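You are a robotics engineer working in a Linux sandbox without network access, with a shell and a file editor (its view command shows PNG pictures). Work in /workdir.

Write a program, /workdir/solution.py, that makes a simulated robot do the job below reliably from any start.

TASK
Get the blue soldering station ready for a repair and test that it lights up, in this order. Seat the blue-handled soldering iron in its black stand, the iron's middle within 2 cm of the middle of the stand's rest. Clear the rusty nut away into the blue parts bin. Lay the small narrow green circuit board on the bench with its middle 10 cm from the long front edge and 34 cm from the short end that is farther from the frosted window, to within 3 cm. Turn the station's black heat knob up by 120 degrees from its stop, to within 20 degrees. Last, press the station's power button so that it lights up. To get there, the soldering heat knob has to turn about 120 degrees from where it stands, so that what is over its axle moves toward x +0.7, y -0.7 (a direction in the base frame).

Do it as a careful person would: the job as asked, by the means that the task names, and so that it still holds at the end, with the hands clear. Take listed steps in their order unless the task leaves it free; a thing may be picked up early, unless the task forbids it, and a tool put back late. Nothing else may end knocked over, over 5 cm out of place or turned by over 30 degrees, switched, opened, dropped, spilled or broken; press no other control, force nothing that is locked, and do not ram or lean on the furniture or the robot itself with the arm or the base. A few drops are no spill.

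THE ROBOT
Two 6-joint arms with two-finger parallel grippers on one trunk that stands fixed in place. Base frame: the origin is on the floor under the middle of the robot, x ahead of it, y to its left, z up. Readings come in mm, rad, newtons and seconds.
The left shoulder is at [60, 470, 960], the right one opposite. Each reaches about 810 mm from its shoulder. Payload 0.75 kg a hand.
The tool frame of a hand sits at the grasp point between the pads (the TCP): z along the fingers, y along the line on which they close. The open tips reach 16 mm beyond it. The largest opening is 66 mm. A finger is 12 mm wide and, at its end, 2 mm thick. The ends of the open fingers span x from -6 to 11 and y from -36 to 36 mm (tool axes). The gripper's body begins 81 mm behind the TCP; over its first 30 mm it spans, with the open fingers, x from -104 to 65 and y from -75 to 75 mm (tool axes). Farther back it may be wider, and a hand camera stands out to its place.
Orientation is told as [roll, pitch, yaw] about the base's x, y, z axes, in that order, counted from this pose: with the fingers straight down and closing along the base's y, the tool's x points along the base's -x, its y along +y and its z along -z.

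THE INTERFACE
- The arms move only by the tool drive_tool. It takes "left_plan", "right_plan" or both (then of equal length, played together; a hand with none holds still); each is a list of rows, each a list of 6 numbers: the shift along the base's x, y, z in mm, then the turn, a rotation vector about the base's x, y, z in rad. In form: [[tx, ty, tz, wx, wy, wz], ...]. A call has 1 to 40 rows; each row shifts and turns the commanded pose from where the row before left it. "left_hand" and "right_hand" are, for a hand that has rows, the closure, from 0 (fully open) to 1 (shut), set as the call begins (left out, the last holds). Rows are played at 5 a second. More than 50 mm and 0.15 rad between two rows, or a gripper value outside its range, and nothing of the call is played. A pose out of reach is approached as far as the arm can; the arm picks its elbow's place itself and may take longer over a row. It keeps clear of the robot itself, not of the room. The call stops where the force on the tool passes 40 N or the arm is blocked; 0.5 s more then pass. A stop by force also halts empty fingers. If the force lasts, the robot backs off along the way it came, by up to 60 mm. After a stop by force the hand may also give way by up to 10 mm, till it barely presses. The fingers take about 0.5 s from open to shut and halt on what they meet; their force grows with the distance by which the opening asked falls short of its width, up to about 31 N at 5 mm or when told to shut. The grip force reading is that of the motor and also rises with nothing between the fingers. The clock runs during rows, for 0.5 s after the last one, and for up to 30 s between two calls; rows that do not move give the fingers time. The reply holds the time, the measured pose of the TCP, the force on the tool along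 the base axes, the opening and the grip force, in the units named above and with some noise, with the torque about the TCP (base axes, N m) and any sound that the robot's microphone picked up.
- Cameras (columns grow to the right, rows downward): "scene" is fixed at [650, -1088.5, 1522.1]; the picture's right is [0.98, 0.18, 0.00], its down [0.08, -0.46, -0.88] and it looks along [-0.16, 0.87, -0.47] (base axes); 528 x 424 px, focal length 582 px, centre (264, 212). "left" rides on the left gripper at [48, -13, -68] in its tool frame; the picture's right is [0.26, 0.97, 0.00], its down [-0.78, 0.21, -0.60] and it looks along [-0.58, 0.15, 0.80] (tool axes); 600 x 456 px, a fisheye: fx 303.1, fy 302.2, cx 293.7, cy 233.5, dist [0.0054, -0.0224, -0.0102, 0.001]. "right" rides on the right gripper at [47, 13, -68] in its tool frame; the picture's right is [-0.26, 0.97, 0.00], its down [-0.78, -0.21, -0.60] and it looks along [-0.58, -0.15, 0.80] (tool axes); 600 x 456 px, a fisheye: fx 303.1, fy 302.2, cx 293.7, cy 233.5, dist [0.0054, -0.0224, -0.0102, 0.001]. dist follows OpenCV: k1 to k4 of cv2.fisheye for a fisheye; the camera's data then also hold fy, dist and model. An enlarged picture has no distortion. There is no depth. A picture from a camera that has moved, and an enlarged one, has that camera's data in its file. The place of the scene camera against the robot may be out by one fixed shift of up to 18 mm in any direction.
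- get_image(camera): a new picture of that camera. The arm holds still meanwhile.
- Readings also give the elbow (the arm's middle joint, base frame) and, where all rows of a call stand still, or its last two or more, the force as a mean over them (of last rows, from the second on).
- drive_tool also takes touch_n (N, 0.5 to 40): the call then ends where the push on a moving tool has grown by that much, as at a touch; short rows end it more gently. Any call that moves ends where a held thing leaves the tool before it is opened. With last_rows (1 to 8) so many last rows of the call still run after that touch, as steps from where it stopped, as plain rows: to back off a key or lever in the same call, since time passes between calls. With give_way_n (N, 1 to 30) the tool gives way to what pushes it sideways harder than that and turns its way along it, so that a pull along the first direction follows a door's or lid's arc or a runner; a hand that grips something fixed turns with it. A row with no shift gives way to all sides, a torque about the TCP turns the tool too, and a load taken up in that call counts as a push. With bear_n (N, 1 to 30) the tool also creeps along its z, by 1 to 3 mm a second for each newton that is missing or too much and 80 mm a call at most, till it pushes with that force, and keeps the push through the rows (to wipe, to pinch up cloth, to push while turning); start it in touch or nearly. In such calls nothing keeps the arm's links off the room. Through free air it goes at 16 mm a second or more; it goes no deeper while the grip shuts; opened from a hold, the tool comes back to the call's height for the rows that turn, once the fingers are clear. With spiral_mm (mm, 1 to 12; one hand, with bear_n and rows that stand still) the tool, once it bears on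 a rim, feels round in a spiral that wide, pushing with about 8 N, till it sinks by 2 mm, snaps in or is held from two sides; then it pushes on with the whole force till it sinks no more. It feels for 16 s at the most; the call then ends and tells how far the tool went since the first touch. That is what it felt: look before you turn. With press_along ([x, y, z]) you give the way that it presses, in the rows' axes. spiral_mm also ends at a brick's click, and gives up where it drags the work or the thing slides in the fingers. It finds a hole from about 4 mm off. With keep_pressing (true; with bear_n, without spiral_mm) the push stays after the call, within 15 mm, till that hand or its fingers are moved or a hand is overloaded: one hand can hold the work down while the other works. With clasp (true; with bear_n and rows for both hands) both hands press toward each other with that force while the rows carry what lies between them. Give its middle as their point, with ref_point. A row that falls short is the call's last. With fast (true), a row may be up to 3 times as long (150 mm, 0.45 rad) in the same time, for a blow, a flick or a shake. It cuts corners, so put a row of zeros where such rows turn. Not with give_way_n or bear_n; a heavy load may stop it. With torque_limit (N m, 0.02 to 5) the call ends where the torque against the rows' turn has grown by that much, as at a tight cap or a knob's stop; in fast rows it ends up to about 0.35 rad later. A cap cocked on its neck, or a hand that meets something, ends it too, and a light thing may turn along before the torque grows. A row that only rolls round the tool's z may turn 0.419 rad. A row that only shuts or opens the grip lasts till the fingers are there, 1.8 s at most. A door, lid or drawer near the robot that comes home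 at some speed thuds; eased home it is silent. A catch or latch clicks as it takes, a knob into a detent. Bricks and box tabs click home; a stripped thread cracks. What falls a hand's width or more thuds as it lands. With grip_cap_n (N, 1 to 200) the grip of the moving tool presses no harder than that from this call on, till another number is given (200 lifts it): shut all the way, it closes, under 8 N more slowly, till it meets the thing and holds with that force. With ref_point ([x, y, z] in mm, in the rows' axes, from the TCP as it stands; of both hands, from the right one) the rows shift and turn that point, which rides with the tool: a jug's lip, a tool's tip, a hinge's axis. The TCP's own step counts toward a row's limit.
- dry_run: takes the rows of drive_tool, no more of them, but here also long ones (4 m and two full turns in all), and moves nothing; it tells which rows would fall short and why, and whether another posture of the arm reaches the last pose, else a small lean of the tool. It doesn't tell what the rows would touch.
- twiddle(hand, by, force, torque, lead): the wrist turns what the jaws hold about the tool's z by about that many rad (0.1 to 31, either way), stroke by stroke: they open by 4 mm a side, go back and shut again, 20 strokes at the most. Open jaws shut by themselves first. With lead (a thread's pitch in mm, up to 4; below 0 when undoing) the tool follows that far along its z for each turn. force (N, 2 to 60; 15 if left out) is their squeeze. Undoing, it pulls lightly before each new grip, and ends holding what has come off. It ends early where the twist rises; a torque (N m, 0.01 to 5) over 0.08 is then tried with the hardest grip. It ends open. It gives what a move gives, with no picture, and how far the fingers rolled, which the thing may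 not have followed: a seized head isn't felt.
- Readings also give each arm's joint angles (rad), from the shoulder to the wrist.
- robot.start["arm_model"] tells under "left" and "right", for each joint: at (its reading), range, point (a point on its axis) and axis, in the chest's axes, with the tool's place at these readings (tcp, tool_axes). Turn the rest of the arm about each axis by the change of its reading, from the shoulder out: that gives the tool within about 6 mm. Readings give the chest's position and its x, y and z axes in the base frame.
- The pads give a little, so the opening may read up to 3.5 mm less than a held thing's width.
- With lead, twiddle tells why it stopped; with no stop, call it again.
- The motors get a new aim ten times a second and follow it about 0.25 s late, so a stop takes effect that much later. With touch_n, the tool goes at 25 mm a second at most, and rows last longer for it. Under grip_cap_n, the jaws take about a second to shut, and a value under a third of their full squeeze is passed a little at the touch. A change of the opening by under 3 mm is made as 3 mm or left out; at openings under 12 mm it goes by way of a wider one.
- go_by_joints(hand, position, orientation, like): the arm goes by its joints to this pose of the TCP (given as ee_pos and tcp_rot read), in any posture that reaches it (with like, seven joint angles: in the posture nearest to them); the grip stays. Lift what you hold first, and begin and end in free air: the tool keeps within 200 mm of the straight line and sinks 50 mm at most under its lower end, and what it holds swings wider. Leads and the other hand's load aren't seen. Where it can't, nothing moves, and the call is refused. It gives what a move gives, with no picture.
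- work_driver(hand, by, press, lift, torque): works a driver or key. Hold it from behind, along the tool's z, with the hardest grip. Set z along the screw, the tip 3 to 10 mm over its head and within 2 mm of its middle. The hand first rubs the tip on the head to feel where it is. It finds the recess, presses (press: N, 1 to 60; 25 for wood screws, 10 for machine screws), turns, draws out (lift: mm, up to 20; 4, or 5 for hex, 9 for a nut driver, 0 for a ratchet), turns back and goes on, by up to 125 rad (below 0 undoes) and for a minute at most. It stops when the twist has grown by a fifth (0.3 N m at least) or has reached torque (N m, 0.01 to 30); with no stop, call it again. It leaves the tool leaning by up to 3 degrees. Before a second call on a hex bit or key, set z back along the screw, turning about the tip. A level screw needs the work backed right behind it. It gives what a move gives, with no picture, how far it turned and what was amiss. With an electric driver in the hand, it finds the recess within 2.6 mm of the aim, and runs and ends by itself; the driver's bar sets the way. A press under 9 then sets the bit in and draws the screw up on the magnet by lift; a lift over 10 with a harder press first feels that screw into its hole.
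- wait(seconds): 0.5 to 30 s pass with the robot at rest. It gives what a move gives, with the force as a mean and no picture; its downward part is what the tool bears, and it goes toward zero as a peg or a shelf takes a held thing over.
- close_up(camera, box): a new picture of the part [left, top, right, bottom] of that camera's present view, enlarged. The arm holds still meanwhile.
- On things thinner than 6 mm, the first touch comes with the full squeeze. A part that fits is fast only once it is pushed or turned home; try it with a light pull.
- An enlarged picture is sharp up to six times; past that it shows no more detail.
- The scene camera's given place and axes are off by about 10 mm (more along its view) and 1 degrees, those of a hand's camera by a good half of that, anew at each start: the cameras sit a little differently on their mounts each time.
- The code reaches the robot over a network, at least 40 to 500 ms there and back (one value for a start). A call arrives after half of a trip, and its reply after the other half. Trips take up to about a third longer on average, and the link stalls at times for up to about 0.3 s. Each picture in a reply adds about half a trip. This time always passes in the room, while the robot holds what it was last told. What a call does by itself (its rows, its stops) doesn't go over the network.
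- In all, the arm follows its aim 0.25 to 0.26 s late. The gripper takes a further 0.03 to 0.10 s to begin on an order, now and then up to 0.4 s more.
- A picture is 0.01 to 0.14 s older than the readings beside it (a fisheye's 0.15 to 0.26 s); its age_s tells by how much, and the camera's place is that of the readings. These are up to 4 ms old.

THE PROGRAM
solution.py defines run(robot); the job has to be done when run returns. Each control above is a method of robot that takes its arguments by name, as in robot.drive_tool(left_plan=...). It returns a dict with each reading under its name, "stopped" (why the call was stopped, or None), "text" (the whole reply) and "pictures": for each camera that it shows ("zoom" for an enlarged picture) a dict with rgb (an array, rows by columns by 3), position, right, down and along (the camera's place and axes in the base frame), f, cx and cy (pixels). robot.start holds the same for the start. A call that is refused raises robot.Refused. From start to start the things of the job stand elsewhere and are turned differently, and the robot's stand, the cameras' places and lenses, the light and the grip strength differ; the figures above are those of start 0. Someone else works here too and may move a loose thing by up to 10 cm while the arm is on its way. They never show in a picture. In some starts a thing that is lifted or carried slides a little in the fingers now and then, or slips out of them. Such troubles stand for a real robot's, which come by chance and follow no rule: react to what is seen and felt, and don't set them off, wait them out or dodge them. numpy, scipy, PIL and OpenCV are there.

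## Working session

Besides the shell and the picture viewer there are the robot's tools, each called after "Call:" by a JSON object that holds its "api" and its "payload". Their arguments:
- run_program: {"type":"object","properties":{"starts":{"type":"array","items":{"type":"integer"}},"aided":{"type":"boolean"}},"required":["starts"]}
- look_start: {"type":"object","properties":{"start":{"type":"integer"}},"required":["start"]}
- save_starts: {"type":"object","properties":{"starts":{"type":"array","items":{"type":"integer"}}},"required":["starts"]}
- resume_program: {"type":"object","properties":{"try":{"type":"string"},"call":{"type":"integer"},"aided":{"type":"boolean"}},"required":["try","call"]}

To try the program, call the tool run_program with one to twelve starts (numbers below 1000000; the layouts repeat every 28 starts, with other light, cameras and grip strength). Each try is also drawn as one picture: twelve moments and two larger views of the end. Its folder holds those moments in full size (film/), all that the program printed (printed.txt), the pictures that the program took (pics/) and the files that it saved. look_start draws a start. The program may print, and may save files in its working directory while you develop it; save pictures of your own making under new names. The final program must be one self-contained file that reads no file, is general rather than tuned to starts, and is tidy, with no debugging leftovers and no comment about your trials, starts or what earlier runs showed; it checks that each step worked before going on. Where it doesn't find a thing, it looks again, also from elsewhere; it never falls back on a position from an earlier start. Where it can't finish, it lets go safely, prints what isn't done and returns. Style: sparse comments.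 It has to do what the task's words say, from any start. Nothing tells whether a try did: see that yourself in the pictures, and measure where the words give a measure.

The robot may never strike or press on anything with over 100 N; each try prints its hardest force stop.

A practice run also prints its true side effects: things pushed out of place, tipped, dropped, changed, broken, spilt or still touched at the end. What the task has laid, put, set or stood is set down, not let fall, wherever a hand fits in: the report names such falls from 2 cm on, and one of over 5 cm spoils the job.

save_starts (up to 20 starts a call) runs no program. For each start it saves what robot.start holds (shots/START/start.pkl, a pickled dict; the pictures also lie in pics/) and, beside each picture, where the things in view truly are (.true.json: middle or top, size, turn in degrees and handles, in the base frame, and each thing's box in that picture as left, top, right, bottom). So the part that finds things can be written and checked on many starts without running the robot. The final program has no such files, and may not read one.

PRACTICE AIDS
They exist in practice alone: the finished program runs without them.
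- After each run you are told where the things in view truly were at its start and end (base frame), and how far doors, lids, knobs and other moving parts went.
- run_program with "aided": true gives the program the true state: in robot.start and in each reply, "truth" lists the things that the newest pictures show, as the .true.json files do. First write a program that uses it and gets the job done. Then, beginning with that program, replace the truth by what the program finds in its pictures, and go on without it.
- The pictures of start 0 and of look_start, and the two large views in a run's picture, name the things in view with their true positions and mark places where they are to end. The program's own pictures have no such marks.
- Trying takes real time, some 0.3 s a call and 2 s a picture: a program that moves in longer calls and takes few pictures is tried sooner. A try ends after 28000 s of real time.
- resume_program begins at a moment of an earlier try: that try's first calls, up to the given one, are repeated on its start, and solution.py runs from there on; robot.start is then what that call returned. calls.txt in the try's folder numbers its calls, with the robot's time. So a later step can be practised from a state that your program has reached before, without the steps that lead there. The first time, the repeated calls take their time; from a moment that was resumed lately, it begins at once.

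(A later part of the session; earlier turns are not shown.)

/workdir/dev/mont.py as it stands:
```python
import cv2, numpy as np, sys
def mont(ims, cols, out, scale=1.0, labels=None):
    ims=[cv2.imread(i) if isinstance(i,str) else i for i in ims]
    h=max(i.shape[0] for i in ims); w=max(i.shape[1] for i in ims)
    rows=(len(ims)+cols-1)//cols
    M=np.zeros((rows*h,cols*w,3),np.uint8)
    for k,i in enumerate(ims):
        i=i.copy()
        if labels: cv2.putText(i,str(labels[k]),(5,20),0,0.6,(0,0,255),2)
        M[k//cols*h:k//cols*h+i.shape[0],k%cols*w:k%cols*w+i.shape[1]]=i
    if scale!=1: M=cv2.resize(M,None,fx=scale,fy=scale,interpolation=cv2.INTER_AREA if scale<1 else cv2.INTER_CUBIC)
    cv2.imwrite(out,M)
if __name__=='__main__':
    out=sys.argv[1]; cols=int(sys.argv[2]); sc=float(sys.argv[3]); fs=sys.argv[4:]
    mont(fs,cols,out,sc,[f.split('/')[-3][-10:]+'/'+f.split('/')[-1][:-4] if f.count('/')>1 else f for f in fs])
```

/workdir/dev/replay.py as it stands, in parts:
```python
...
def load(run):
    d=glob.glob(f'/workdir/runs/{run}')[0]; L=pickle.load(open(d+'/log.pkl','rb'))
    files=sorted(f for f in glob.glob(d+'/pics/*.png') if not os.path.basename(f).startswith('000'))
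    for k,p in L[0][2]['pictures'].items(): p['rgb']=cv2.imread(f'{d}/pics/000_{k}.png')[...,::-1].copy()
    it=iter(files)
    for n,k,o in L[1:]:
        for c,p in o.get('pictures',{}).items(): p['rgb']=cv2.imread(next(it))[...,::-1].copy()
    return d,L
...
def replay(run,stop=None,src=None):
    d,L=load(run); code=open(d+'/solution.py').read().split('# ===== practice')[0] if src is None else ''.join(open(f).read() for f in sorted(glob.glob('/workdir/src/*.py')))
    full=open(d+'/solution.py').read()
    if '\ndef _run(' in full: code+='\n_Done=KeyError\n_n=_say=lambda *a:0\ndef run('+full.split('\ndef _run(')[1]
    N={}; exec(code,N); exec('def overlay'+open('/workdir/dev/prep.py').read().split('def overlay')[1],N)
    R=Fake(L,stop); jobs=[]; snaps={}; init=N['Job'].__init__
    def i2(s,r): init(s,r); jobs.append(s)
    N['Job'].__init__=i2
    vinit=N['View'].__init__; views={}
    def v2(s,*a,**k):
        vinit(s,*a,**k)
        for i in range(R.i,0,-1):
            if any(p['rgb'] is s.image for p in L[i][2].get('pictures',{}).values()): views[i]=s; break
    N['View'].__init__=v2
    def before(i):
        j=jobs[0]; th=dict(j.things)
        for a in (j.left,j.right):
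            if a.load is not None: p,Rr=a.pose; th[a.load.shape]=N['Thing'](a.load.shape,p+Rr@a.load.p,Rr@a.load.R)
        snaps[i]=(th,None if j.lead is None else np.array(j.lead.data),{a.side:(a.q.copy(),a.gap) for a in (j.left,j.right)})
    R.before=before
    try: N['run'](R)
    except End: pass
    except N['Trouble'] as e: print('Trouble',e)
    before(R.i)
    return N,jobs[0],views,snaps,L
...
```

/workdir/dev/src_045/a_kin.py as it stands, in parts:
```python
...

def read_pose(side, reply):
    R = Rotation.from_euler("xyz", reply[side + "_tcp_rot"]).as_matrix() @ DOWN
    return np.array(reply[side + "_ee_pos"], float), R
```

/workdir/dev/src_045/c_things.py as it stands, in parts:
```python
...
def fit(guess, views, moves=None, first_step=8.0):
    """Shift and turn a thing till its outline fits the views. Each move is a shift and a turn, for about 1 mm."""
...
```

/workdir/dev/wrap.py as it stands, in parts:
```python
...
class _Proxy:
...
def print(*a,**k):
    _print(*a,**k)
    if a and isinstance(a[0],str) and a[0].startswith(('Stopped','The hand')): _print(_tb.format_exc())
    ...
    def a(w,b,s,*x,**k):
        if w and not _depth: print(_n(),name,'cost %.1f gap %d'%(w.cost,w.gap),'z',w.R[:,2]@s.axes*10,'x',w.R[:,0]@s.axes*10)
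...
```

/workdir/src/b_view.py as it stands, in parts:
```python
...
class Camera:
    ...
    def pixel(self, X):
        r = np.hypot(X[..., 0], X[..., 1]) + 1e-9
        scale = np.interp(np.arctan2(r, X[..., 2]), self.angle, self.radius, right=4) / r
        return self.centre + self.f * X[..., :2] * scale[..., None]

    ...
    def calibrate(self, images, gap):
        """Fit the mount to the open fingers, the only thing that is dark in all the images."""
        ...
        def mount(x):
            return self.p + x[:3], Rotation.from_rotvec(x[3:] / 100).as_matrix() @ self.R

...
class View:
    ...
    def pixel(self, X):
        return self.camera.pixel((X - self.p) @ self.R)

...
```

Call:
{"api": "run_program", "payload": {"starts": [1143,1168,1169,1170,1172,1173,1174,1175,1176,1177,1181,1182], "aided": true}}

```text
start 1143: the program ran to its end; ended at 608 s after 264 calls; force stops 0; side effects: none; picture: runs/052_start1143/film.png
truly, at the start (base frame, mm): soldering iron middle [524.0, -340.0, 911.0], turned -45.0 degrees; iron stand top [378.0, -207.0, 931.0], turned 60.0 degrees; rusty nut middle [374.0, -80.0, 906.0], turned -136.0 degrees; salvage bin middle [495.0, 102.0, 962.0], turned 136.0 degrees; green circuit board middle [418.0, -86.0, 903.0], turned 45.0 degrees; soldering heat knob middle [600.0, -144.0, 926.0], turned to 0.0 degrees (shut 0.0, open 240.0); soldering station power button middle [562.0, -98.0, 926.0], slid to -0.0 (shut 0.0, open 2.0); soldering iron stand middle [352.0, -192.0, 924.0], turned 60.0 degrees; soldering iron lead middle [461.0, -139.0, 907.0]
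truly, at the end (base frame, mm): soldering iron middle [395.0, -206.0, 937.0], turned -26.0 degrees; iron stand top [384.0, -201.0, 931.0], turned 60.0 degrees; rusty nut middle [526.0, 78.0, 910.0], turned -164.0 degrees; salvage bin middle [495.0, 102.0, 963.0], turned 136.0 degrees; green circuit board middle [501.0, -293.0, 903.0], turned 75.0 degrees; soldering heat knob middle [599.0, -143.0, 926.0], turned to 116.0 degrees (shut 0.0, open 240.0); soldering station power button middle [561.0, -96.0, 926.0], slid to -0.0 (shut 0.0, open 2.0); soldering iron stand middle [358.0, -187.0, 924.0], turned 60.0 degrees; soldering iron lead middle [390.0, -96.0, 910.0]
truly, parts that move: soldering heat knob turns from 0 (shut) to 240 (open) degrees: 0 at the start, 0 to 116 on the way, 116 at the end; soldering station power button slides from 0 (shut) to 2 (open) mm: -0 at the start, -0 to 1.5 on the way, -0 at the end; left test bench drawer slides from 0 (shut) to 415 (open) mm: 0 at the start, 0 to 0 on the way, 0 at the end

start 1168: the program ran to its end; ended at 707 s after 342 calls; force stops 0; side effects: none; picture: runs/052_start1168/film.png
truly, at the start (base frame, mm): soldering iron middle [509.0, -286.0, 911.0], turned -45.0 degrees; iron stand top [452.0, -35.0, 931.0], turned 135.0 degrees; rusty nut middle [429.0, 44.0, 906.0], turned -124.0 degrees; salvage bin middle [566.0, 113.0, 962.0], turned 135.0 degrees; green circuit board middle [285.0, -60.0, 903.0], turned 45.0 degrees; soldering heat knob middle [635.0, -109.0, 926.0], turned to 0.0 degrees (shut 0.0, open 240.0); soldering station power button middle [597.0, -62.0, 926.0], slid to -0.0 (shut 0.0, open 2.0); soldering iron lead middle [473.0, -146.0, 908.0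]; soldering iron stand middle [431.0, -57.0, 924.0], turned 135.0 degrees
truly, at the end (base frame, mm): soldering iron middle [459.0, -69.0, 938.0], turned -149.0 degrees; iron stand top [465.0, -64.0, 931.0], turned 118.0 degrees; rusty nut middle [593.0, 93.0, 910.0], turned 138.0 degrees; salvage bin middle [565.0, 116.0, 963.0], turned 134.0 degrees; green circuit board middle [535.0, -258.0, 903.0], turned -45.0 degrees; soldering heat knob middle [634.0, -108.0, 926.0], turned to 116.2 degrees (shut 0.0, open 240.0); soldering station power button middle [596.0, -62.0, 926.0], slid to -0.0 (shut 0.0, open 2.0); soldering iron stand middle [439.0, -78.0, 924.0], turned 118.0 degrees; soldering iron lead middle [505.0, -63.0, 947.0]
truly, parts that move: soldering heat knob turns from 0 (shut) to 240 (open) degrees: 0 at the start, 0 to 116.2 on the way, 116.2 at the end; soldering station power button slides from 0 (shut) to 2 (open) mm: -0 at the start, -0 to 0.3 on the way, -0 at the end; left test bench drawer slides from 0 (shut) to 415 (open) mm: 0 at the start, 0 to 0 on the way, 0 at the end

start 1169: the program ran to its end; ended at 59 s after 24 calls; force stops 0; side effects: none; picture: runs/052_start1169/film.png
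truly, at the start (base frame, mm): soldering iron middle [693.0, -233.0, 911.0], turned -45.0 degrees; iron stand top [480.0, -96.0, 931.0], turned 112.0 degrees; rusty nut middle [379.0, -4.0, 906.0], turned 140.0 degrees; salvage bin middle [566.0, 113.0, 962.0], turned 135.0 degrees; green circuit board middle [326.0, -97.0, 903.0], turned 45.0 degrees; test bench top top [983.0, -389.0, 900.0], turned -45.0 degrees; soldering heat knob middle [635.0, -108.0, 926.0], turned to 0.0 degrees (shut 0.0, open 240.0); soldering station power button middle [597.0, -62.0, 926.0], slid to -0.0 (shut 0.0, open 2.0); soldering iron stand middle [453.0, -107.0, 924.0], turned 112.0 degrees; soldering iron lead middle [506.0, -94.0, 911.0]
truly, at the end (base frame, mm): soldering iron middle [693.0, -233.0, 911.0], turned -45.0 degrees; iron stand top [480.0, -96.0, 931.0], turned 112.0 degrees; rusty nut middle [379.0, -4.0, 906.0], turned 140.0 degrees; salvage bin middle [566.0, 113.0, 962.0], turned 135.0 degrees; green circuit board middle [326.0, -97.0, 903.0], turned 45.0 degrees; soldering heat knob middle [635.0, -108.0, 926.0], turned to 0.0 degrees (shut 0.0, open 240.0); soldering station power button middle [597.0, -62.0, 926.0], slid to -0.0 (shut 0.0, open 2.0); soldering iron stand middle [453.0, -107.0, 924.0], turned 112.0 degrees; soldering iron lead middle [506.0, -94.0, 911.0]
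truly, parts that move: soldering heat knob turns from 0 (shut) to 240 (open) degrees: 0 at the start, 0 to 0 on the way, 0 at the end; soldering station power button slides from 0 (shut) to 2 (open) mm: -0 at the start, -0 to -0 on the way, -0 at the end; left test bench drawer slides from 0 (shut) to 415 (open) mm: 0 at the start, 0 to 0 on the way, 0 at the end
Stopped: the left camera does not know the bench. Not done: iron in its stand, nut in the bin, circuit board in its place, heat knob turned up, station switched on.

start 1170: the program ran to its end; ended at 569 s after 228 calls; force stops 0; side effects: none; picture: runs/052_start1170/film.png
truly, at the start (base frame, mm): soldering iron middle [570.0, -350.0, 911.0], turned -45.0 degrees; iron stand top [434.0, -191.0, 931.0], turned 94.0 degrees; rusty nut middle [373.0, -74.0, 906.0], turned -35.0 degrees; salvage bin middle [537.0, 54.0, 962.0], turned 143.0 degrees; green circuit board middle [287.0, -158.0, 903.0], turned 45.0 degrees; soldering heat knob middle [635.0, -179.0, 926.0], turned to 0.0 degrees (shut 0.0, open 240.0); soldering station power button middle [597.0, -133.0, 926.0], slid to -0.0 (shut 0.0, open 2.0); soldering iron stand middle [404.0, -193.0, 924.0], turned 94.0 degrees; soldering iron lead middle [487.0, -129.0, 960.0]
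truly, at the end (base frame, mm): soldering iron middle [447.0, -188.0, 936.0], turned 6.0 degrees; iron stand top [435.0, -190.0, 931.0], turned 94.0 degrees; rusty nut middle [571.0, 21.0, 910.0], turned -39.0 degrees; salvage bin middle [537.0, 54.0, 963.0], turned 143.0 degrees; green circuit board middle [536.0, -329.0, 903.0], turned 60.0 degrees; soldering heat knob middle [635.0, -179.0, 926.0], turned to 115.9 degrees (shut 0.0, open 240.0); soldering station power button middle [597.0, -132.0, 926.0], slid to -0.0 (shut 0.0, open 2.0); soldering iron stand middle [405.0, -192.0, 924.0], turned 94.0 degrees; soldering iron lead middle [445.0, -150.0, 937.0]
truly, parts that move: soldering heat knob turns from 0 (shut) to 240 (open) degrees: 0 at the start, 0 to 115.9 on the way, 115.9 at the end; soldering station power button slides from 0 (shut) to 2 (open) mm: -0 at the start, -0 to 1 on the way, -0 at the end; left test bench drawer slides from 0 (shut) to 415 (open) mm: 0 at the start, 0 to 0 on the way, 0 at the end

start 1172: the program ran to its end; ended at 559 s after 236 calls; force stops 0; side effects: none; picture: runs/052_start1172/film.png
truly, at the start (base frame, mm): soldering iron middle [558.0, -200.0, 911.0], turned -44.0 degrees; iron stand top [338.0, -164.0, 931.0], turned -126.0 degrees; rusty nut middle [423.0, -30.0, 906.0], turned -12.0 degrees; salvage bin middle [566.0, 113.0, 962.0], turned 135.0 degrees; green circuit board middle [285.0, -55.0, 903.0], turned 45.0 degrees; soldering heat knob middle [635.0, -109.0, 926.0], turned to 0.0 degrees (shut 0.0, open 240.0); soldering station power button middle [597.0, -62.0, 926.0], slid to -0.0 (shut 0.0, open 2.0); soldering iron stand middle [363.0, -182.0, 924.0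], turned -126.0 degrees; soldering iron lead middle [485.0, -17.0, 956.0]
truly, at the end (base frame, mm): soldering iron middle [349.0, -172.0, 940.0], turned -37.0 degrees; iron stand top [344.0, -167.0, 931.0], turned -125.0 degrees; rusty nut middle [594.0, 87.0, 910.0], turned -20.0 degrees; salvage bin middle [565.0, 112.0, 963.0], turned 135.0 degrees; green circuit board middle [538.0, -257.0, 903.0], turned 60.0 degrees; soldering heat knob middle [638.0, -111.0, 926.0], turned to 117.9 degrees (shut 0.0, open 240.0); soldering station power button middle [599.0, -65.0, 926.0], slid to -0.0 (shut 0.0, open 2.0); soldering iron stand middle [368.0, -184.0, 924.0], turned -125.0 degrees
truly, parts that move: soldering heat knob turns from 0 (shut) to 240 (open) degrees: 0 at the start, 0 to 117.9 on the way, 117.9 at the end; soldering station power button slides from 0 (shut) to 2 (open) mm: -0 at the start, -0 to 0.7 on the way, -0 at the end; left test bench drawer slides from 0 (shut) to 415 (open) mm: 0 at the start, 0 to 0 on the way, 0 at the end

start 1173: the program ran to its end; ended at 457 s after 188 calls; force stops 0; side effects: none; picture: runs/052_start1173/film.png
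truly, at the start (base frame, mm): soldering iron middle [526.0, -350.0, 911.0], turned -45.0 degrees; iron stand top [402.0, -152.0, 931.0], turned -51.0 degrees; rusty nut middle [421.0, 15.0, 906.0], turned -59.0 degrees; salvage bin middle [564.0, 146.0, 962.0], turned 131.0 degrees; green circuit board middle [352.0, 28.0, 903.0], turned 45.0 degrees; soldering heat knob middle [635.0, -108.0, 926.0], turned to 0.0 degrees (shut 0.0, open 240.0); soldering station power button middle [597.0, -62.0, 926.0], slid to -0.0 (shut 0.0, open 2.0); soldering iron stand middle [426.0, -133.0, 924.0], turned -51.0 degrees
truly, at the end (base frame, mm): soldering iron middle [395.0, -160.0, 936.0], turned -138.0 degrees; iron stand top [402.0, -152.0, 931.0], turned -51.0 degrees; rusty nut middle [592.0, 114.0, 910.0], turned -89.0 degrees; salvage bin middle [562.0, 146.0, 963.0], turned 130.0 degrees; green circuit board middle [539.0, -255.0, 903.0], turned 0.0 degrees; soldering heat knob middle [635.0, -109.0, 926.0], turned to 119.3 degrees (shut 0.0, open 240.0); soldering station power button middle [596.0, -62.0, 926.0], slid to -0.0 (shut 0.0, open 2.0); soldering iron stand middle [426.0, -133.0, 924.0], turned -51.0 degrees
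truly, parts that move: soldering heat knob turns from 0 (shut) to 240 (open) degrees: 0 at the start, 0 to 119.3 on the way, 119.3 at the end; soldering station power button slides from 0 (shut) to 2 (open) mm: -0 at the start, -0 to 0.7 on the way, -0 at the end

start 1174: the program ran to its end; ended at 444 s after 190 calls; force stops 0; side effects: none; picture: runs/052_start1174/film.png
truly, at the start (base frame, mm): soldering iron middle [572.0, -284.0, 911.0], turned -43.0 degrees; iron stand top [449.0, -166.0, 931.0], turned -45.0 degrees; rusty nut middle [457.0, -40.0, 906.0], turned -91.0 degrees; salvage bin middle [572.0, 73.0, 962.0], turned -41.0 degrees; green circuit board middle [399.0, -101.0, 903.0], turned 45.0 degrees; soldering heat knob middle [671.0, -144.0, 926.0], turned to 0.0 degrees (shut 0.0, open 240.0); soldering station power button middle [632.0, -98.0, 926.0], slid to -0.0 (shut 0.0, open 2.0); soldering iron stand middle [470.0, -145.0, 924.0], turned -45.0 degrees; soldering iron lead middle [506.0, -77.0, 955.0]
truly, at the end (base frame, mm): soldering iron middle [441.0, -176.0, 936.0], turned -134.0 degrees; iron stand top [449.0, -166.0, 931.0], turned -45.0 degrees; rusty nut middle [620.0, 71.0, 914.0], turned 14.0 degrees; salvage bin middle [572.0, 73.0, 963.0], turned -41.0 degrees; green circuit board middle [572.0, -294.0, 903.0], turned 15.0 degrees; soldering heat knob middle [671.0, -144.0, 926.0], turned to 115.0 degrees (shut 0.0, open 240.0); soldering station power button middle [632.0, -98.0, 926.0], slid to -0.0 (shut 0.0, open 2.0); soldering iron stand middle [470.0, -145.0, 924.0], turned -45.0 degrees
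truly, parts that move: soldering heat knob turns from 0 (shut) to 240 (open) degrees: 0 at the start, 0 to 115 on the way, 115 at the end; soldering station power button slides from 0 (shut) to 2 (open) mm: -0 at the start, -0 to 1.3 on the way, -0 at the end; left test bench drawer slides from 0 (shut) to 415 (open) mm: 0 at the start, 0 to 0 on the way, 0 at the end

start 1175: the program ran to its end; ended at 658 s after 270 calls; force stops 0; side effects: none; picture: runs/052_start1175/film.png
truly, at the start (base frame, mm): soldering iron middle [571.0, -389.0, 911.0], turned -45.0 degrees; iron stand top [388.0, -169.0, 931.0], turned 153.0 degrees; rusty nut middle [460.0, -55.0, 906.0], turned -32.0 degrees; salvage bin middle [566.0, 42.0, 962.0], turned 135.0 degrees; green circuit board middle [310.0, -121.0, 903.0], turned 45.0 degrees; soldering heat knob middle [635.0, -179.0, 926.0], turned to 0.0 degrees (shut 0.0, open 240.0); soldering station power button middle [597.0, -133.0, 926.0], slid to -0.0 (shut 0.0, open 2.0); soldering iron stand middle [374.0, -196.0, 924.0], turned 153.0 degrees; soldering iron lead middle [492.0, -231.0, 908.0]
truly, at the end (base frame, mm): soldering iron middle [384.0, -167.0, 936.0], turned -116.0 degrees; iron stand top [388.0, -161.0, 931.0], turned 155.0 degrees; rusty nut middle [595.0, 10.0, 914.0], turned -86.0 degrees; salvage bin middle [566.0, 42.0, 963.0], turned 135.0 degrees; green circuit board middle [537.0, -326.0, 903.0], turned 30.0 degrees; soldering heat knob middle [634.0, -179.0, 926.0], turned to 117.2 degrees (shut 0.0, open 240.0); soldering station power button middle [596.0, -132.0, 926.0], slid to -0.0 (shut 0.0, open 2.0); soldering iron stand middle [375.0, -188.0,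 924.0], turned 155.0 degrees; soldering iron lead middle [450.0, -124.0, 943.0]
truly, parts that move: soldering heat knob turns from 0 (shut) to 240 (open) degrees: 0 at the start, 0 to 117.2 on the way, 117.2 at the end; soldering station power button slides from 0 (shut) to 2 (open) mm: -0 at the start, -0 to 1 on the way, -0 at the end; left test bench drawer slides from 0 (shut) to 415 (open) mm: 0 at the start, 0 to 0 on the way, 0 at the end

start 1176: the program ran to its end; ended at 586 s after 237 calls; force stops 0; side effects: none; picture: runs/052_start1176/film.png
truly, at the start (base frame, mm): soldering iron middle [568.0, -285.0, 911.0], turned -44.0 degrees; iron stand top [514.0, -97.0, 931.0], turned -107.0 degrees; rusty nut middle [449.0, -9.0, 906.0], turned 21.0 degrees; salvage bin middle [628.0, 146.0, 962.0], turned 123.0 degrees; green circuit board middle [405.0, -1.0, 903.0], turned 45.0 degrees; test bench top top [1054.0, -389.0, 900.0], turned -45.0 degrees; soldering heat knob middle [706.0, -108.0, 926.0], turned to 0.0 degrees (shut 0.0, open 240.0); soldering station power button middle [668.0, -62.0, 926.0], slid to -0.0 (shut 0.0, open 2.0); soldering iron lead middle [527.0, -86.0, 910.0]; soldering iron stand middle [542.0, -105.0, 924.0], turned -107.0 degrees
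truly, at the end (base frame, mm): soldering iron middle [528.0, -99.0, 936.0], turned -16.0 degrees; iron stand top [521.0, -97.0, 931.0], turned -107.0 degrees; rusty nut middle [660.0, 107.0, 910.0], turned 44.0 degrees; salvage bin middle [628.0, 146.0, 963.0], turned 123.0 degrees; green circuit board middle [609.0, -257.0, 903.0], turned 45.0 degrees; soldering heat knob middle [703.0, -107.0, 926.0], turned to 119.9 degrees (shut 0.0, open 240.0); soldering station power button middle [666.0, -60.0, 926.0], slid to -0.0 (shut 0.0, open 2.0); soldering iron stand middle [550.0, -106.0, 924.0], turned -107.0 degrees
truly, parts that move: soldering heat knob turns from 0 (shut) to 240 (open) degrees: 0 at the start, 0 to 119.9 on the way, 119.9 at the end; soldering station power button slides from 0 (shut) to 2 (open) mm: -0 at the start, -0 to 1.5 on the way, -0 at the end; left test bench drawer slides from 0 (shut) to 415 (open) mm: 0 at the start, 0 to 0 on the way, 0 at the end

start 1177: the program ran to its end; ended at 568 s after 249 calls; force stops 0; side effects: none; picture: runs/052_start1177/film.png
truly, at the start (base frame, mm): soldering iron middle [604.0, -278.0, 911.0], turned -45.0 degrees; iron stand top [404.0, -146.0, 931.0], turned -8.0 degrees; rusty nut middle [407.0, 53.0, 906.0], turned -155.0 degrees; salvage bin middle [589.0, 168.0, 962.0], turned 128.0 degrees; green circuit board middle [321.0, -13.0, 903.0], turned 45.0 degrees; soldering heat knob middle [671.0, -73.0, 926.0], turned to 0.0 degrees (shut 0.0, open 240.0); soldering station power button middle [632.0, -27.0, 926.0], slid to -0.0 (shut 0.0, open 2.0); soldering iron stand middle [408.0, -117.0, 924.0], turned -8.0 degrees
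truly, at the end (base frame, mm): soldering iron middle [402.0, -161.0, 936.0], turned -97.0 degrees; iron stand top [403.0, -148.0, 931.0], turned -8.0 degrees; rusty nut middle [616.0, 133.0, 910.0], turned 154.0 degrees; salvage bin middle [589.0, 168.0, 963.0], turned 128.0 degrees; green circuit board middle [569.0, -224.0, 903.0], turned 30.0 degrees; soldering heat knob middle [670.0, -73.0, 926.0], turned to 118.2 degrees (shut 0.0, open 240.0); soldering station power button middle [632.0, -26.0, 926.0], slid to -0.0 (shut 0.0, open 2.0); soldering iron stand middle [407.0, -119.0, 924.0], turned -8.0 degrees
truly, parts that move: soldering heat knob turns from 0 (shut) to 240 (open) degrees: 0 at the start, 0 to 118.2 on the way, 118.2 at the end; soldering station power button slides from 0 (shut) to 2 (open) mm: -0 at the start, -0 to 0.8 on the way, -0 at the end; left test bench drawer slides from 0 (shut) to 415 (open) mm: 0 at the start, 0 to 0 on the way, 0 at the end

start 1181: the program ran to its end; ended at 510 s after 225 calls; force stops 0; side effects: none; picture: runs/052_start1181/film.png
truly, at the start (base frame, mm): soldering iron middle [533.0, -244.0, 911.0], turned -45.0 degrees; iron stand top [394.0, -109.0, 931.0], turned -55.0 degrees; rusty nut middle [449.0, 27.0, 906.0], turned -42.0 degrees; salvage bin middle [566.0, 113.0, 962.0], turned 135.0 degrees; green circuit board middle [317.0, -91.0, 903.0], turned 45.0 degrees; soldering heat knob middle [635.0, -109.0, 926.0], turned to 0.0 degrees (shut 0.0, open 240.0); soldering station power button middle [597.0, -62.0, 926.0], slid to -0.0 (shut 0.0, open 2.0); soldering iron stand middle [419.0, -92.0, 924.0], turned -55.0 degrees; soldering iron lead middle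 [430.0, -53.0, 908.0]
truly, at the end (base frame, mm): soldering iron middle [387.0, -114.0, 936.0], turned -145.0 degrees; iron stand top [394.0, -109.0, 931.0], turned -55.0 degrees; rusty nut middle [599.0, 78.0, 910.0], turned -99.0 degrees; salvage bin middle [566.0, 113.0, 963.0], turned 135.0 degrees; green circuit board middle [542.0, -256.0, 903.0], turned 14.0 degrees; soldering heat knob middle [635.0, -109.0, 926.0], turned to 116.6 degrees (shut 0.0, open 240.0); soldering station power button middle [597.0, -62.0, 926.0], slid to -0.0 (shut 0.0, open 2.0); soldering iron stand middle [419.0, -92.0, 924.0], turned -55.0 degrees
truly, parts that move: soldering heat knob turns from 0 (shut) to 240 (open) degrees: 0 at the start, 0 to 116.6 on the way, 116.6 at the end; soldering station power button slides from 0 (shut) to 2 (open) mm: -0 at the start, -0 to 1.5 on the way, -0 at the end; left test bench drawer slides from 0 (shut) to 415 (open) mm: 0 at the start, 0 to 0 on the way, 0 at the end

start 1182: the program ran to its end; ended at 541 s after 223 calls; force stops 1, the hardest at 40 N; side effects: none; picture: runs/052_start1182/film.png
truly, at the start (base frame, mm): soldering iron middle [663.0, -184.0, 911.0], turned -46.0 degrees; iron stand top [349.0, -146.0, 931.0], turned -46.0 degrees; rusty nut middle [354.0, -6.0, 906.0], turned -114.0 degrees; salvage bin middle [566.0, 113.0, 962.0], turned 135.0 degrees; green circuit board middle [442.0, -12.0, 903.0], turned 45.0 degrees; soldering heat knob middle [635.0, -109.0, 926.0], turned to 0.0 degrees (shut 0.0, open 240.0); soldering station power button middle [597.0, -62.0, 926.0], slid to -0.0 (shut 0.0, open 2.0); soldering iron stand middle [370.0, -125.0, 924.0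], turned -46.0 degrees; soldering iron lead middle [553.0, -117.0, 908.0]
truly, at the end (base frame, mm): soldering iron middle [343.0, -155.0, 939.0], turned -132.0 degrees; iron stand top [349.0, -146.0, 931.0], turned -46.0 degrees; rusty nut middle [595.0, 86.0, 910.0], turned -143.0 degrees; salvage bin middle [561.0, 118.0, 963.0], turned 132.0 degrees; green circuit board middle [537.0, -256.0, 903.0], turned 45.0 degrees; soldering heat knob middle [635.0, -109.0, 926.0], turned to 118.6 degrees (shut 0.0, open 240.0); soldering station power button middle [596.0, -62.0, 926.0], slid to -0.0 (shut 0.0, open 2.0); soldering iron stand middle [370.0, -125.0, 924.0], turned -46.0 degrees; soldering iron lead middle [443.0, -89.0, 926.0]
truly, parts that move: soldering heat knob turns from 0 (shut) to 240 (open) degrees: 0 at the start, 0 to 118.6 on the way, 118.6 at the end; soldering station power button slides from 0 (shut) to 2 (open) mm: -0 at the start, -0 to 0.9 on the way, -0 at the end; left test bench drawer slides from 0 (shut) to 415 (open) mm: 0 at the start, 0 to 0 on the way, 0 at the end
```

```bash
cd /workdir; cut -c1-170 runs/052_start1169/trace.txt | grep -v TRUTH | head -50; grep -E " lit " runs/052_start1168/trace.txt; sed -n 1,102p src/b_view.py
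```

```text
4   move right 11 calls 1 at [ 486. -318. 1094.] err [-0.1  0.2 -0.9] F [-1. -1.  3.] gap 66.0 
6   move right 7 calls 1 at [ 472. -190. 1078.] err [-0.9  1.  -0.2] F [-18. -12. -10.] gap 66.0 
8   move right 8 calls 1 at [ 326. -182. 1090.] err [0.4 0.2 0.3] F [10. 10.  5.] gap 66.0 
10   move right 6 calls 1 at [ 314.  -76. 1079.] err [ 0.1  0.3 -0.6] F [-12. -19. -12.] gap 66.0 
11 find bin True [100.3 382.3  62. ] yaw 90 q 0.94 seen 1.00 moved None
11 find stand True [185.9 174.4  31. ] yaw -113 q 0.96 seen 1.00 moved None
11 find iron True [431.  225.7  11. ] yaw 2 q 0.80 seen 1.00 moved None
11 find nut True [ 49.4 166.1   6. ] yaw 93 q 0.62 seen 1.00 moved None
11 find circuit board True [76.9 63.6  3.5] yaw 90 q 0.91 seen 1.00 moved None
12   move right 22 calls 1 at [ 350. -423. 1147.] err [ 0.5 -0.3  1.7] F [14.  3.  8.] gap 66.0 
16   move left 10 calls 1 at [ 376.   93. 1102.] err [-1.   0.6  0.6] F [-15.  19. -13.] gap 66.0 
18   move left 7 calls 1 at [ 315.   -7. 1076.] err [0.2 1.2 0.5] F [-11.  23. -12.] gap 66.0 
20   move left 10 calls 1 at [ 385.   22. 1084.] err [ 0.9 -1.2 -0.3] F [-7. 10. -2.] gap 66.0 
22   move left 17 calls 1 at [ 265.  -25. 1105.] err [-0.   0.9 -2.5] F [-0.  1. -9.] gap 66.0 
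24   move left 27 calls 1 at [ 350.  423. 1146.] err [ 0.5 -0.1  0.9] F [14. -2. 10.] gap 66.0 
calls 25 real 66 cpu 8
218 lit False
233 lit False
248 lit False
265 lit False
281 lit False
296 lit False
312 lit False
328 lit True


# ---------------------------------------------------------------- cameras

# Cross-sections of a finger in the tool frame: z, x from, x to, y from, y to (y counted from the pad).
FINGER = np.array([[16, -0.4, 9.5, 0, 1.5], [-32, -17, 18.5, 4.2, 23.4], [-52, -27, 27.5, 6, 26], [-70, -27, 27, 7.5, 26]])
FINGERTIP = np.array([[15.1, 14.5, -14], [9.5, 0.2, 16], [-0.4, 0, 16], [-10.6, 2.6, -14]])
MAP_ORIGIN, MAP_SIZE = np.array([120.0, -620.0]), (800, 900)


def blur(image, sigma):
    return cv2.GaussianBlur(np.asarray(image, np.float32), (0, 0), sigma)


def morph(mask, op, size):
    kernel = cv2.getStructuringElement(cv2.MORPH_ELLIPSE, (size, size))
    return cv2.morphologyEx(mask.astype(np.uint8), op, kernel) > 0


def wire(corners, n=5):
    """Points along all lines between the corners, since a fisheye bends them."""
    return np.concatenate([np.linspace(a, b, n) for a, b in itertools.combinations(np.asarray(corners, float), 2)])


class Camera:
    """A hand's fisheye: its lens, its place on the hand and the colour in which it sees the bench."""

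    def __init__(self, picture, tool):
        self.f = np.array([picture["f"], picture["fy"]])
        self.centre = np.array([picture["cx"], picture["cy"]])
        self.angle = np.linspace(0, 1.45, 300)
        self.radius = self.angle * np.polyval([*picture["dist"][::-1], 1], self.angle**2)
        height, width = picture["rgb"].shape[:2]
        grid = np.dstack(np.meshgrid(np.arange(width), np.arange(height)))
        self.disc = np.linalg.norm((grid - self.centre) / self.f, axis=2) < 1.02
        axes = Rotation.from_matrix(np.c_[picture["right"], picture["down"], picture["along"]]).as_matrix()
        self.p, self.R = tool[1].T @ (picture["position"] - tool[0]), tool[1].T @ axes
        self.tint = None

    def pixel(self, X):
        r = np.hypot(X[..., 0], X[..., 1]) + 1e-9
        scale = np.interp(np.arctan2(r, X[..., 2]), self.angle, self.radius, right=4) / r
        return self.centre + self.f * X[..., :2] * scale[..., None]

    def ray(self, pixel):
        xy = (pixel - self.centre) / self.f
        r = np.linalg.norm(xy, axis=-1, keepdims=True) + 1e-9
        angle = np.interp(r, self.radius, self.angle)
        return np.concatenate([np.sin(angle) * xy / r, np.cos(angle)], -1)

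    def calibrate(self, images, gap):
        """Fit the mount to the open fingers, the only thing that is dark in all the images."""
        light = np.max([blur(image.max(2), 0.7) for image in images], 0)
        level = (np.percentile(light[100:330, 100:500], 10) + np.median(light[100:200, 200:400])) / 2
        dark = np.zeros(light.shape, np.uint8)
        dark[40:330, 60:540] = morph(light < level, cv2.MORPH_OPEN, 3)[40:330, 60:540]
        contours = sorted(cv2.findContours(dark, cv2.RETR_EXTERNAL, cv2.CHAIN_APPROX_NONE)[0], key=cv2.contourArea)[-2:]
        tips = []
        for contour, s in zip(sorted((c[:, 0] for c in contours), key=lambda c: c[:, 0].mean()), (-1, 1)):
            apex = contour[np.argmax(contour @ [-s, -0.9])]
            model = (FINGERTIP + [0, gap / 2, 0]) * [1, s, 1]
            model = np.array([np.interp(np.linspace(0, 3, 10), range(4), axis) for axis in model.T]).T
            tips.append((contour[np.linalg.norm(contour - apex, axis=1) < 62], model))

        def mount(x):
            return self.p + x[:3], Rotation.from_rotvec(x[3:] / 100).as_matrix() @ self.R

        def misfit(x):
            p, R = mount(x)
            out = []
            for seen, model in tips:
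                line = self.pixel((model - p) @ R)
                step, off = np.diff(line, axis=0), seen[:, None] - line[:-1]
                off = off - np.clip((off * step).sum(-1) / (step**2).sum(-1), 0, 1)[..., None] * step
                signed = np.linalg.norm(off, axis=-1) * np.sign(off[..., 0] * step[:, 1] - off[..., 1] * step[:, 0])
                out.append(signed[np.arange(len(seen)), np.abs(signed).argmin(1)])
            return np.concatenate(out + [x[:3] * 0.6, x[3:] * 3])

        fit = least_squares(misfit, least_squares(misfit, np.zeros(6)).x, loss="soft_l1")
        if len(tips) < 2 or np.median(np.abs(fit.fun)) > 1:
            return False
        self.p, self.R = mount(fit.x)
        return True

    def learn_tint(self, images):
        rgb = np.concatenate([blur(image, 1.5)[self.disc][::7] for image in images]) + 2
        rgb = rgb[rgb[:, 1] > 0.6 * np.percentile(rgb[:, 1], 90)]
        chroma = np.log(rgb[:, [0, 2]] / rgb[:, [1]])
        warmth = chroma[:, 0] - chroma[:, 1]
        self.tint = np.median(chroma[warmth > np.percentile(warmth, 75)], 0)
        for _ in range(5):
            self.tint = np.median(chroma[np.linalg.norm(chroma - self.tint, axis=1) < 0.08], 0)

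    def fingers(self, gap):
        mask = np.zeros(self.disc.shape, np.uint8)
        for s, k in itertools.product((-1, 1), range(len(FINGER) - 1)):
            corners = [(x, s * (gap / 2 + y), c[0]) for c in FINGER[k:k + 2] for x in c[1:3] for y in c[3:5]]
            outline = cv2.convexHull(self.pixel((wire(corners) - self.p) @ self.R).astype(np.int32))
            cv2.fillConvexPoly(mask, outline, 1)
        return morph(mask, cv2.MORPH_DILATE, 9)
```

```bash
cd /workdir && python3 - <<'EOF'
import sys,glob; sys.path.insert(0,'dev')
import mont
fs=sorted(glob.glob('runs/052_start1169/pics/*left.png'))
last=sorted(glob.glob('runs/052_start1168/pics/*right.png'))[-6]
mont.mont(fs+[last],4,'/workdir/dev/a.png',0.66,[f[-12:] for f in fs]+['1168 end'])
EOF
```

```text
(no output)
```

View /workdir/dev/a.png

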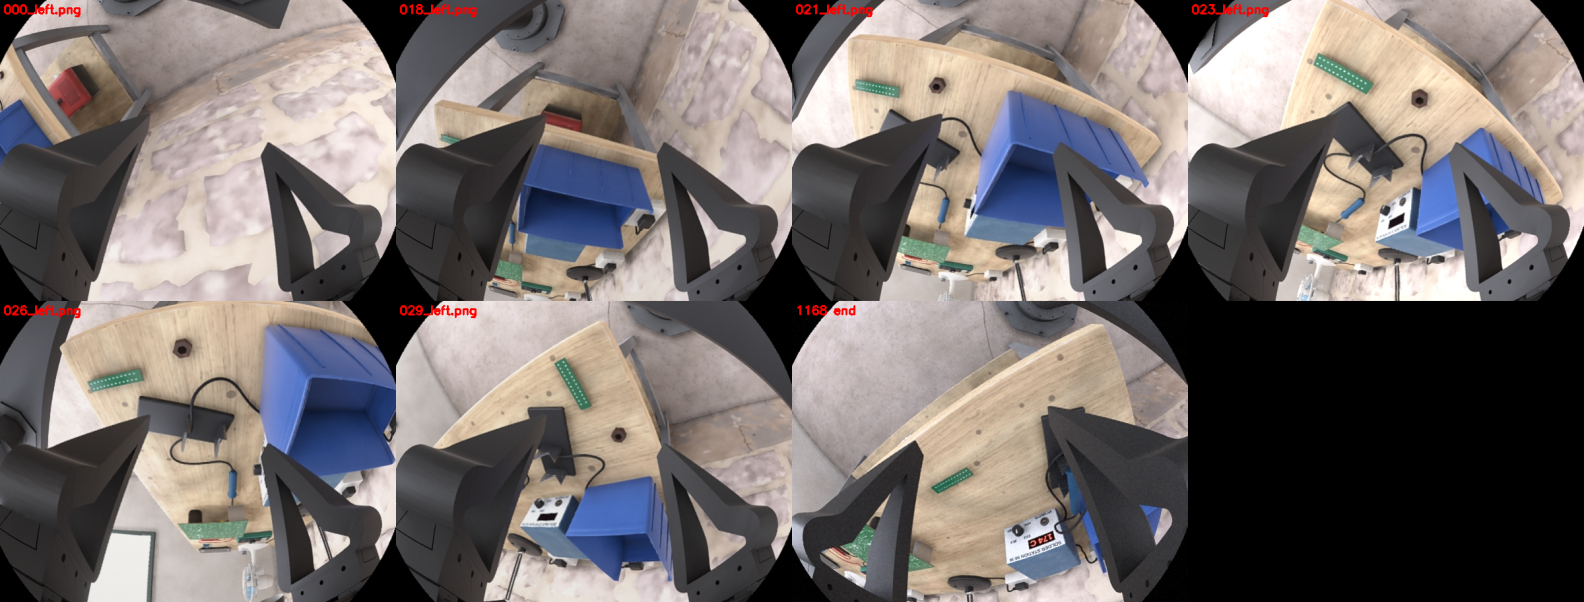

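```bash
cd /workdir; awk '$1>=214 && $1<=250' runs/052_start1168/trace.txt | grep -v TRUTH | cut -c1-130;  awk '$1>=312 && $1<=328' runs/052_start1168/trace.txt | grep -v TRUTH | cut -c1-130; grep -c "lit False" runs/0{29,31,32,35,36,44,50,51,52}_start*/trace.txt | grep -vE ":[01]$" | tr '\n' ' '
cat > dev/cal1.py <<'EOF'
import sys,glob; sys.path.insert(0,'/workdir/dev')
import numpy as np,cv2,mont
from replay import load
np.set_printoptions(precision=2,suppress=True,linewidth=200)
N={}; code=''.join(open(f).read() for f in sorted(glob.glob('/workdir/src/*.py')))
code=code.replace("        if len(tips) < 2 or","        DEBUG.append((light,level,dark,tips,fit,mount(fit.x)))\n        if len(tips) < 2 or"); N['DEBUG']=[]; exec(code,N)
d,L=load(sys.argv[1]); side=sys.argv[2]
shots=[(o['pictures'][side]['rgb']) for n,k,o in L[1:26] if side in o.get('pictures',{})]; ims=[]
for n in range(3,len(shots)+1):
    cam=N['Camera'](L[0][2]['pictures'][side],N['read_pose'](side,L[0][2])); ok=cam.calibrate(shots[:n],65.9)
    light,level,dark,tips,fit,(p,R)=N['DEBUG'][-1]; print(n,ok,'level',level,fit.x,np.median(np.abs(fit.fun)))
    im=cv2.cvtColor(light.astype(np.uint8),cv2.COLOR_GRAY2BGR)
    for seen,model in tips:
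        for q in seen: im[q[1],q[0]]=(0,0,255)
        for q in cam.pixel((model-p)@R): cv2.circle(im,tuple(map(int,q)),2,(0,255,0),-1)
    ims.append(im[40:340])
mont.mont(ims,3,'/workdir/dev/a.png',0.88,list(range(len(ims))))
EOF
python3 dev/cal1.py 052_start1169 left
```

```text
214   move right 12 calls 1 at [ 316.  -18. 1097.] err [-3.  -0.8  0.7] F [14. 22. 11.] gap 66.0 
215 locate right True jump [ 0.4 -0.2 -1. ] [-0.2  0.  -0. ]
215 find station True [278.8 285.2  26. ] yaw 90 q 0.77 seen 1.00 moved [-0.  2. -1.]
215 find bin True [ 98.1 386.2  62. ] yaw -91 q 0.87 seen 1.00 moved [0.  0.5 0. ]
215 find stand True [154.5 189.3  31. ] yaw -108 q 0.82 seen 0.58 moved [ 0.5 -0.2  0. ]
215 find iron True [153.9 181.6  38.2] yaw -104 q 0.84 seen 0.76 moved [0.2 1.  0.1]
215 find circuit board True [340.9  99.8   3.5] yaw 0 q 0.91 seen 1.00 moved [0.5 0.  0. ]
215 iron_offset [7.5 1.7 7.2] strayed 33 ('q 0.84', 'dir', array([10. ,  0.6, -0.4]))
215 ##### switch_on
216   gap 50 -> 50.0 0.0
216 press_way cost 2.8 gap 0 z [-2.7  8.4 -4.7] x [-4.2 -5.5 -7.3]
217   move right 34 calls 1 at [ 561. -113.  953.] err [-2.1 -2.6 -1.3] F [-9. -4.  2.] gap 50.0 
218 locate right True jump [-0.1 -5.8 -0.6] [-1.   0.3 -1.8]
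218 lit False
218 press_way cost 2.8 gap 0 z [-2.9  8.3 -4.7] x [-4.1 -5.5 -7.3]
219   gap 0 -> 0.0 20.7
221   move right 6 calls 2 at [571. -84. 935.] err [-0.5 -0.1  1.3] F [-16.  -7.   3.] gap 0.0 
222   move right 3 calls 1 at [573. -82. 936.] err [-2.3 -1.1  2.3] F [-17.  -9.   4.] gap 0.0 
223   move right 3 calls 1 at [575. -80. 937.] err [-1.3 -0.9  2.8] F [-16.  -7.   2.] gap 0.0 
224   move right 3 calls 1 at [574. -79. 936.] err [-3.1 -0.3  2.1] F [-15.  -8.   3.] gap 0.0 
225   move right 3 calls 1 at [576. -78. 936.] err [-2.1 -0.6  2. ] F [-18.  -8.   3.] gap 0.0 
226   move right 3 calls 1 at [578. -77. 936.] err [-1.7 -0.7  2.1] F [-17.  -8.   4.] gap 0.0 
227   move right 2 calls 1 at [577. -76. 936.] err [-3.2 -0.7  2.3] F [-15.  -8.   3.] gap 0.0 
228   move right 3 calls 1 at [579. -75. 937.] err [-2.  -1.2  2.8] F [-17.  -7.   2.] gap 0.0 
229   move right 3 calls 1 at [580. -75. 935.] err [-2.9 -1.9  1.4] F [-15. -10.   4.] gap 0.0 
230   move right 3 calls 1 at [567. -88. 934.] err [-1.5 -0.3  0.5] F [18. 11. -6.] gap 0.0 
231   gap 50 -> 49.9 0.0
231 press_way cost 2.8 gap 0 z [-2.9  8.3 -4.7] x [-4.1 -5.5 -7.3]
232   move right 5 calls 1 at [ 560. -113.  956.] err [-1.7 -0.6  1.1] F [18.  9. -7.] gap 49.9 
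233 locate right True jump [0.1 0.3 0.4] [-0.  -0.  -0.1]
233 lit False
233 press_way cost 2.8 gap 0 z [-2.6  8.4 -4.7] x [-4.3 -5.4 -7.3]
234   gap 0 -> 0.0 20.5
236   move right 5 calls 2 at [570. -85. 935.] err [-0.5 -0.8  0.8] F [-16.  -8.   2.] gap 0.0 
237   move right 3 calls 1 at [572. -81. 936.] err [-2.2 -0.6  2.2] F [-15.  -9.   3.] gap 0.0 
238   move right 3 calls 1 at [574. -80. 937.] err [-1.6 -0.8  2.7] F [-17.  -8.   3.] gap 0.0 
239   move right 3 calls 1 at [574. -80. 936.] err [-2.2 -1.8  1.9] F [-17.  -8.   3.] gap 0.0 
240   move right 3 calls 1 at [576. -79. 936.] err [-1.5 -1.8  2. ] F [-16.  -9.   3.] gap 0.0 
241   move right 3 calls 1 at [577. -77. 937.] err [-1.5 -1.2  2.7] F [-16.  -9.   4.] gap 0.0 
242   move right 3 calls 1 at [577. -76. 937.] err [-2.3 -0.7  2.9] F [-16.  -9.   2.] gap 0.0 
243   move right 3 calls 1 at [578. -75. 936.] err [-2.8 -1.2  2.3] F [-16.  -9.   3.] gap 0.0 
244   move right 3 calls 1 at [579. -74. 936.] err [-3.3 -0.5  2.4] F [-16. -10.   3.] gap 0.0 
245   move right 3 calls 1 at [565. -88. 935.] err [-2.4 -0.2  1.6] F [19. 11. -6.] gap 0.0 
246   gap 50 -> 49.5 0.0
246 press_way cost 2.8 gap 0 z [-2.6  8.4 -4.7] x [-4.3 -5.4 -7.3]
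247   move right 5 calls 1 at [ 558. -112.  956.] err [-1.2  0.1  0.6] F [17. 10. -7.] gap 49.5 
248 locate right True jump [-0.1 -0.  -0.3] [-0.   0.1 -0. ]
248 lit False
248 press_way cost 2.8 gap 0 z [-3.   8.3 -4.7] x [-4.  -5.6 -7.3]
249   gap 0 -> 0.0 21.6
312 locate right True jump [-0.1 -0.1 -0.1] [-0. -0. -0.]
312 lit False
312 press_way cost 2.8 gap 0 z [-2.7  8.4 -4.7] x [-4.2 -5.4 -7.3]
313   gap 0 -> 0.0 21.8
315   move right 5 calls 2 at [571. -84. 934.] err [-0.6  0.1  0.3] F [-15.  -7.   3.] gap 0.0 
317   move right 3 calls 2 at [575. -80. 934.] err [-0.5 -0.1  0.3] F [-13.  -8.   4.] gap 0.0 
318   move right 1 calls 1 at [573. -79. 934.] err [-3.  -0.2  0.5] F [-7. -4.  4.] gap 0.0 
319   move right 3 calls 1 at [575. -78. 935.] err [-2.  -0.5  1.4] F [-17.  -9.   3.] gap 0.0 
320   move right 2 calls 1 at [576. -78. 936.] err [-2.1 -1.1  1.9] F [-16.  -9.   3.] gap 0.0 
321   move right 3 calls 1 at [577. -77. 935.] err [-2.6 -1.7  1.5] F [-16.  -8.   3.] gap 0.0 
322   move right 3 calls 1 at [578. -77. 936.] err [-2.6 -2.1  2.2] F [-16. -10.   3.] gap 0.0 
323   move right 3 calls 1 at [579. -76. 936.] err [-2.  -2.6  2.4] F [-16. -10.   3.] gap 0.0 
324   move right 3 calls 1 at [581. -76. 936.] err [-1.2 -3.   1.7] F [-18. -11.   2.] gap 0.0 
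325   move right 3 calls 1 at [565. -89. 935.] err [-2.6 -1.6  0.8] F [18. 10. -7.] gap 0.0 
326   gap 50 -> 49.6 0.1
326 press_way cost 2.8 gap 0 z [-2.7  8.4 -4.7] x [-4.2 -5.4 -7.3]
327   move right 5 calls 1 at [ 559. -114.  956.] err [-1.8 -2.   1. ] F [17. 10. -6.] gap 49.6 
328 locate right True jump [ 0.   0.3 -0.2] [-0.  0.  0.]
328 lit True
328 ##### review
328 ##### scan
runs/029_start126/trace.txt:2 runs/051_start1222/trace.txt:4 runs/052_start1168/trace.txt:7 runs/052_start1175/trace.txt:2 3 False level 144.73921 [ 15.11  -0.19 -35.33  14.84   4.6    6.26] 2.583126321753581
4 False level 144.75783 [ 17.98 -17.64 -33.39   4.89   1.02   0.04] 1.722155733635565
5 False level 144.75783 [  7.79  -1.05 -32.21  13.53   9.27   4.4 ] 1.436284536185919
```

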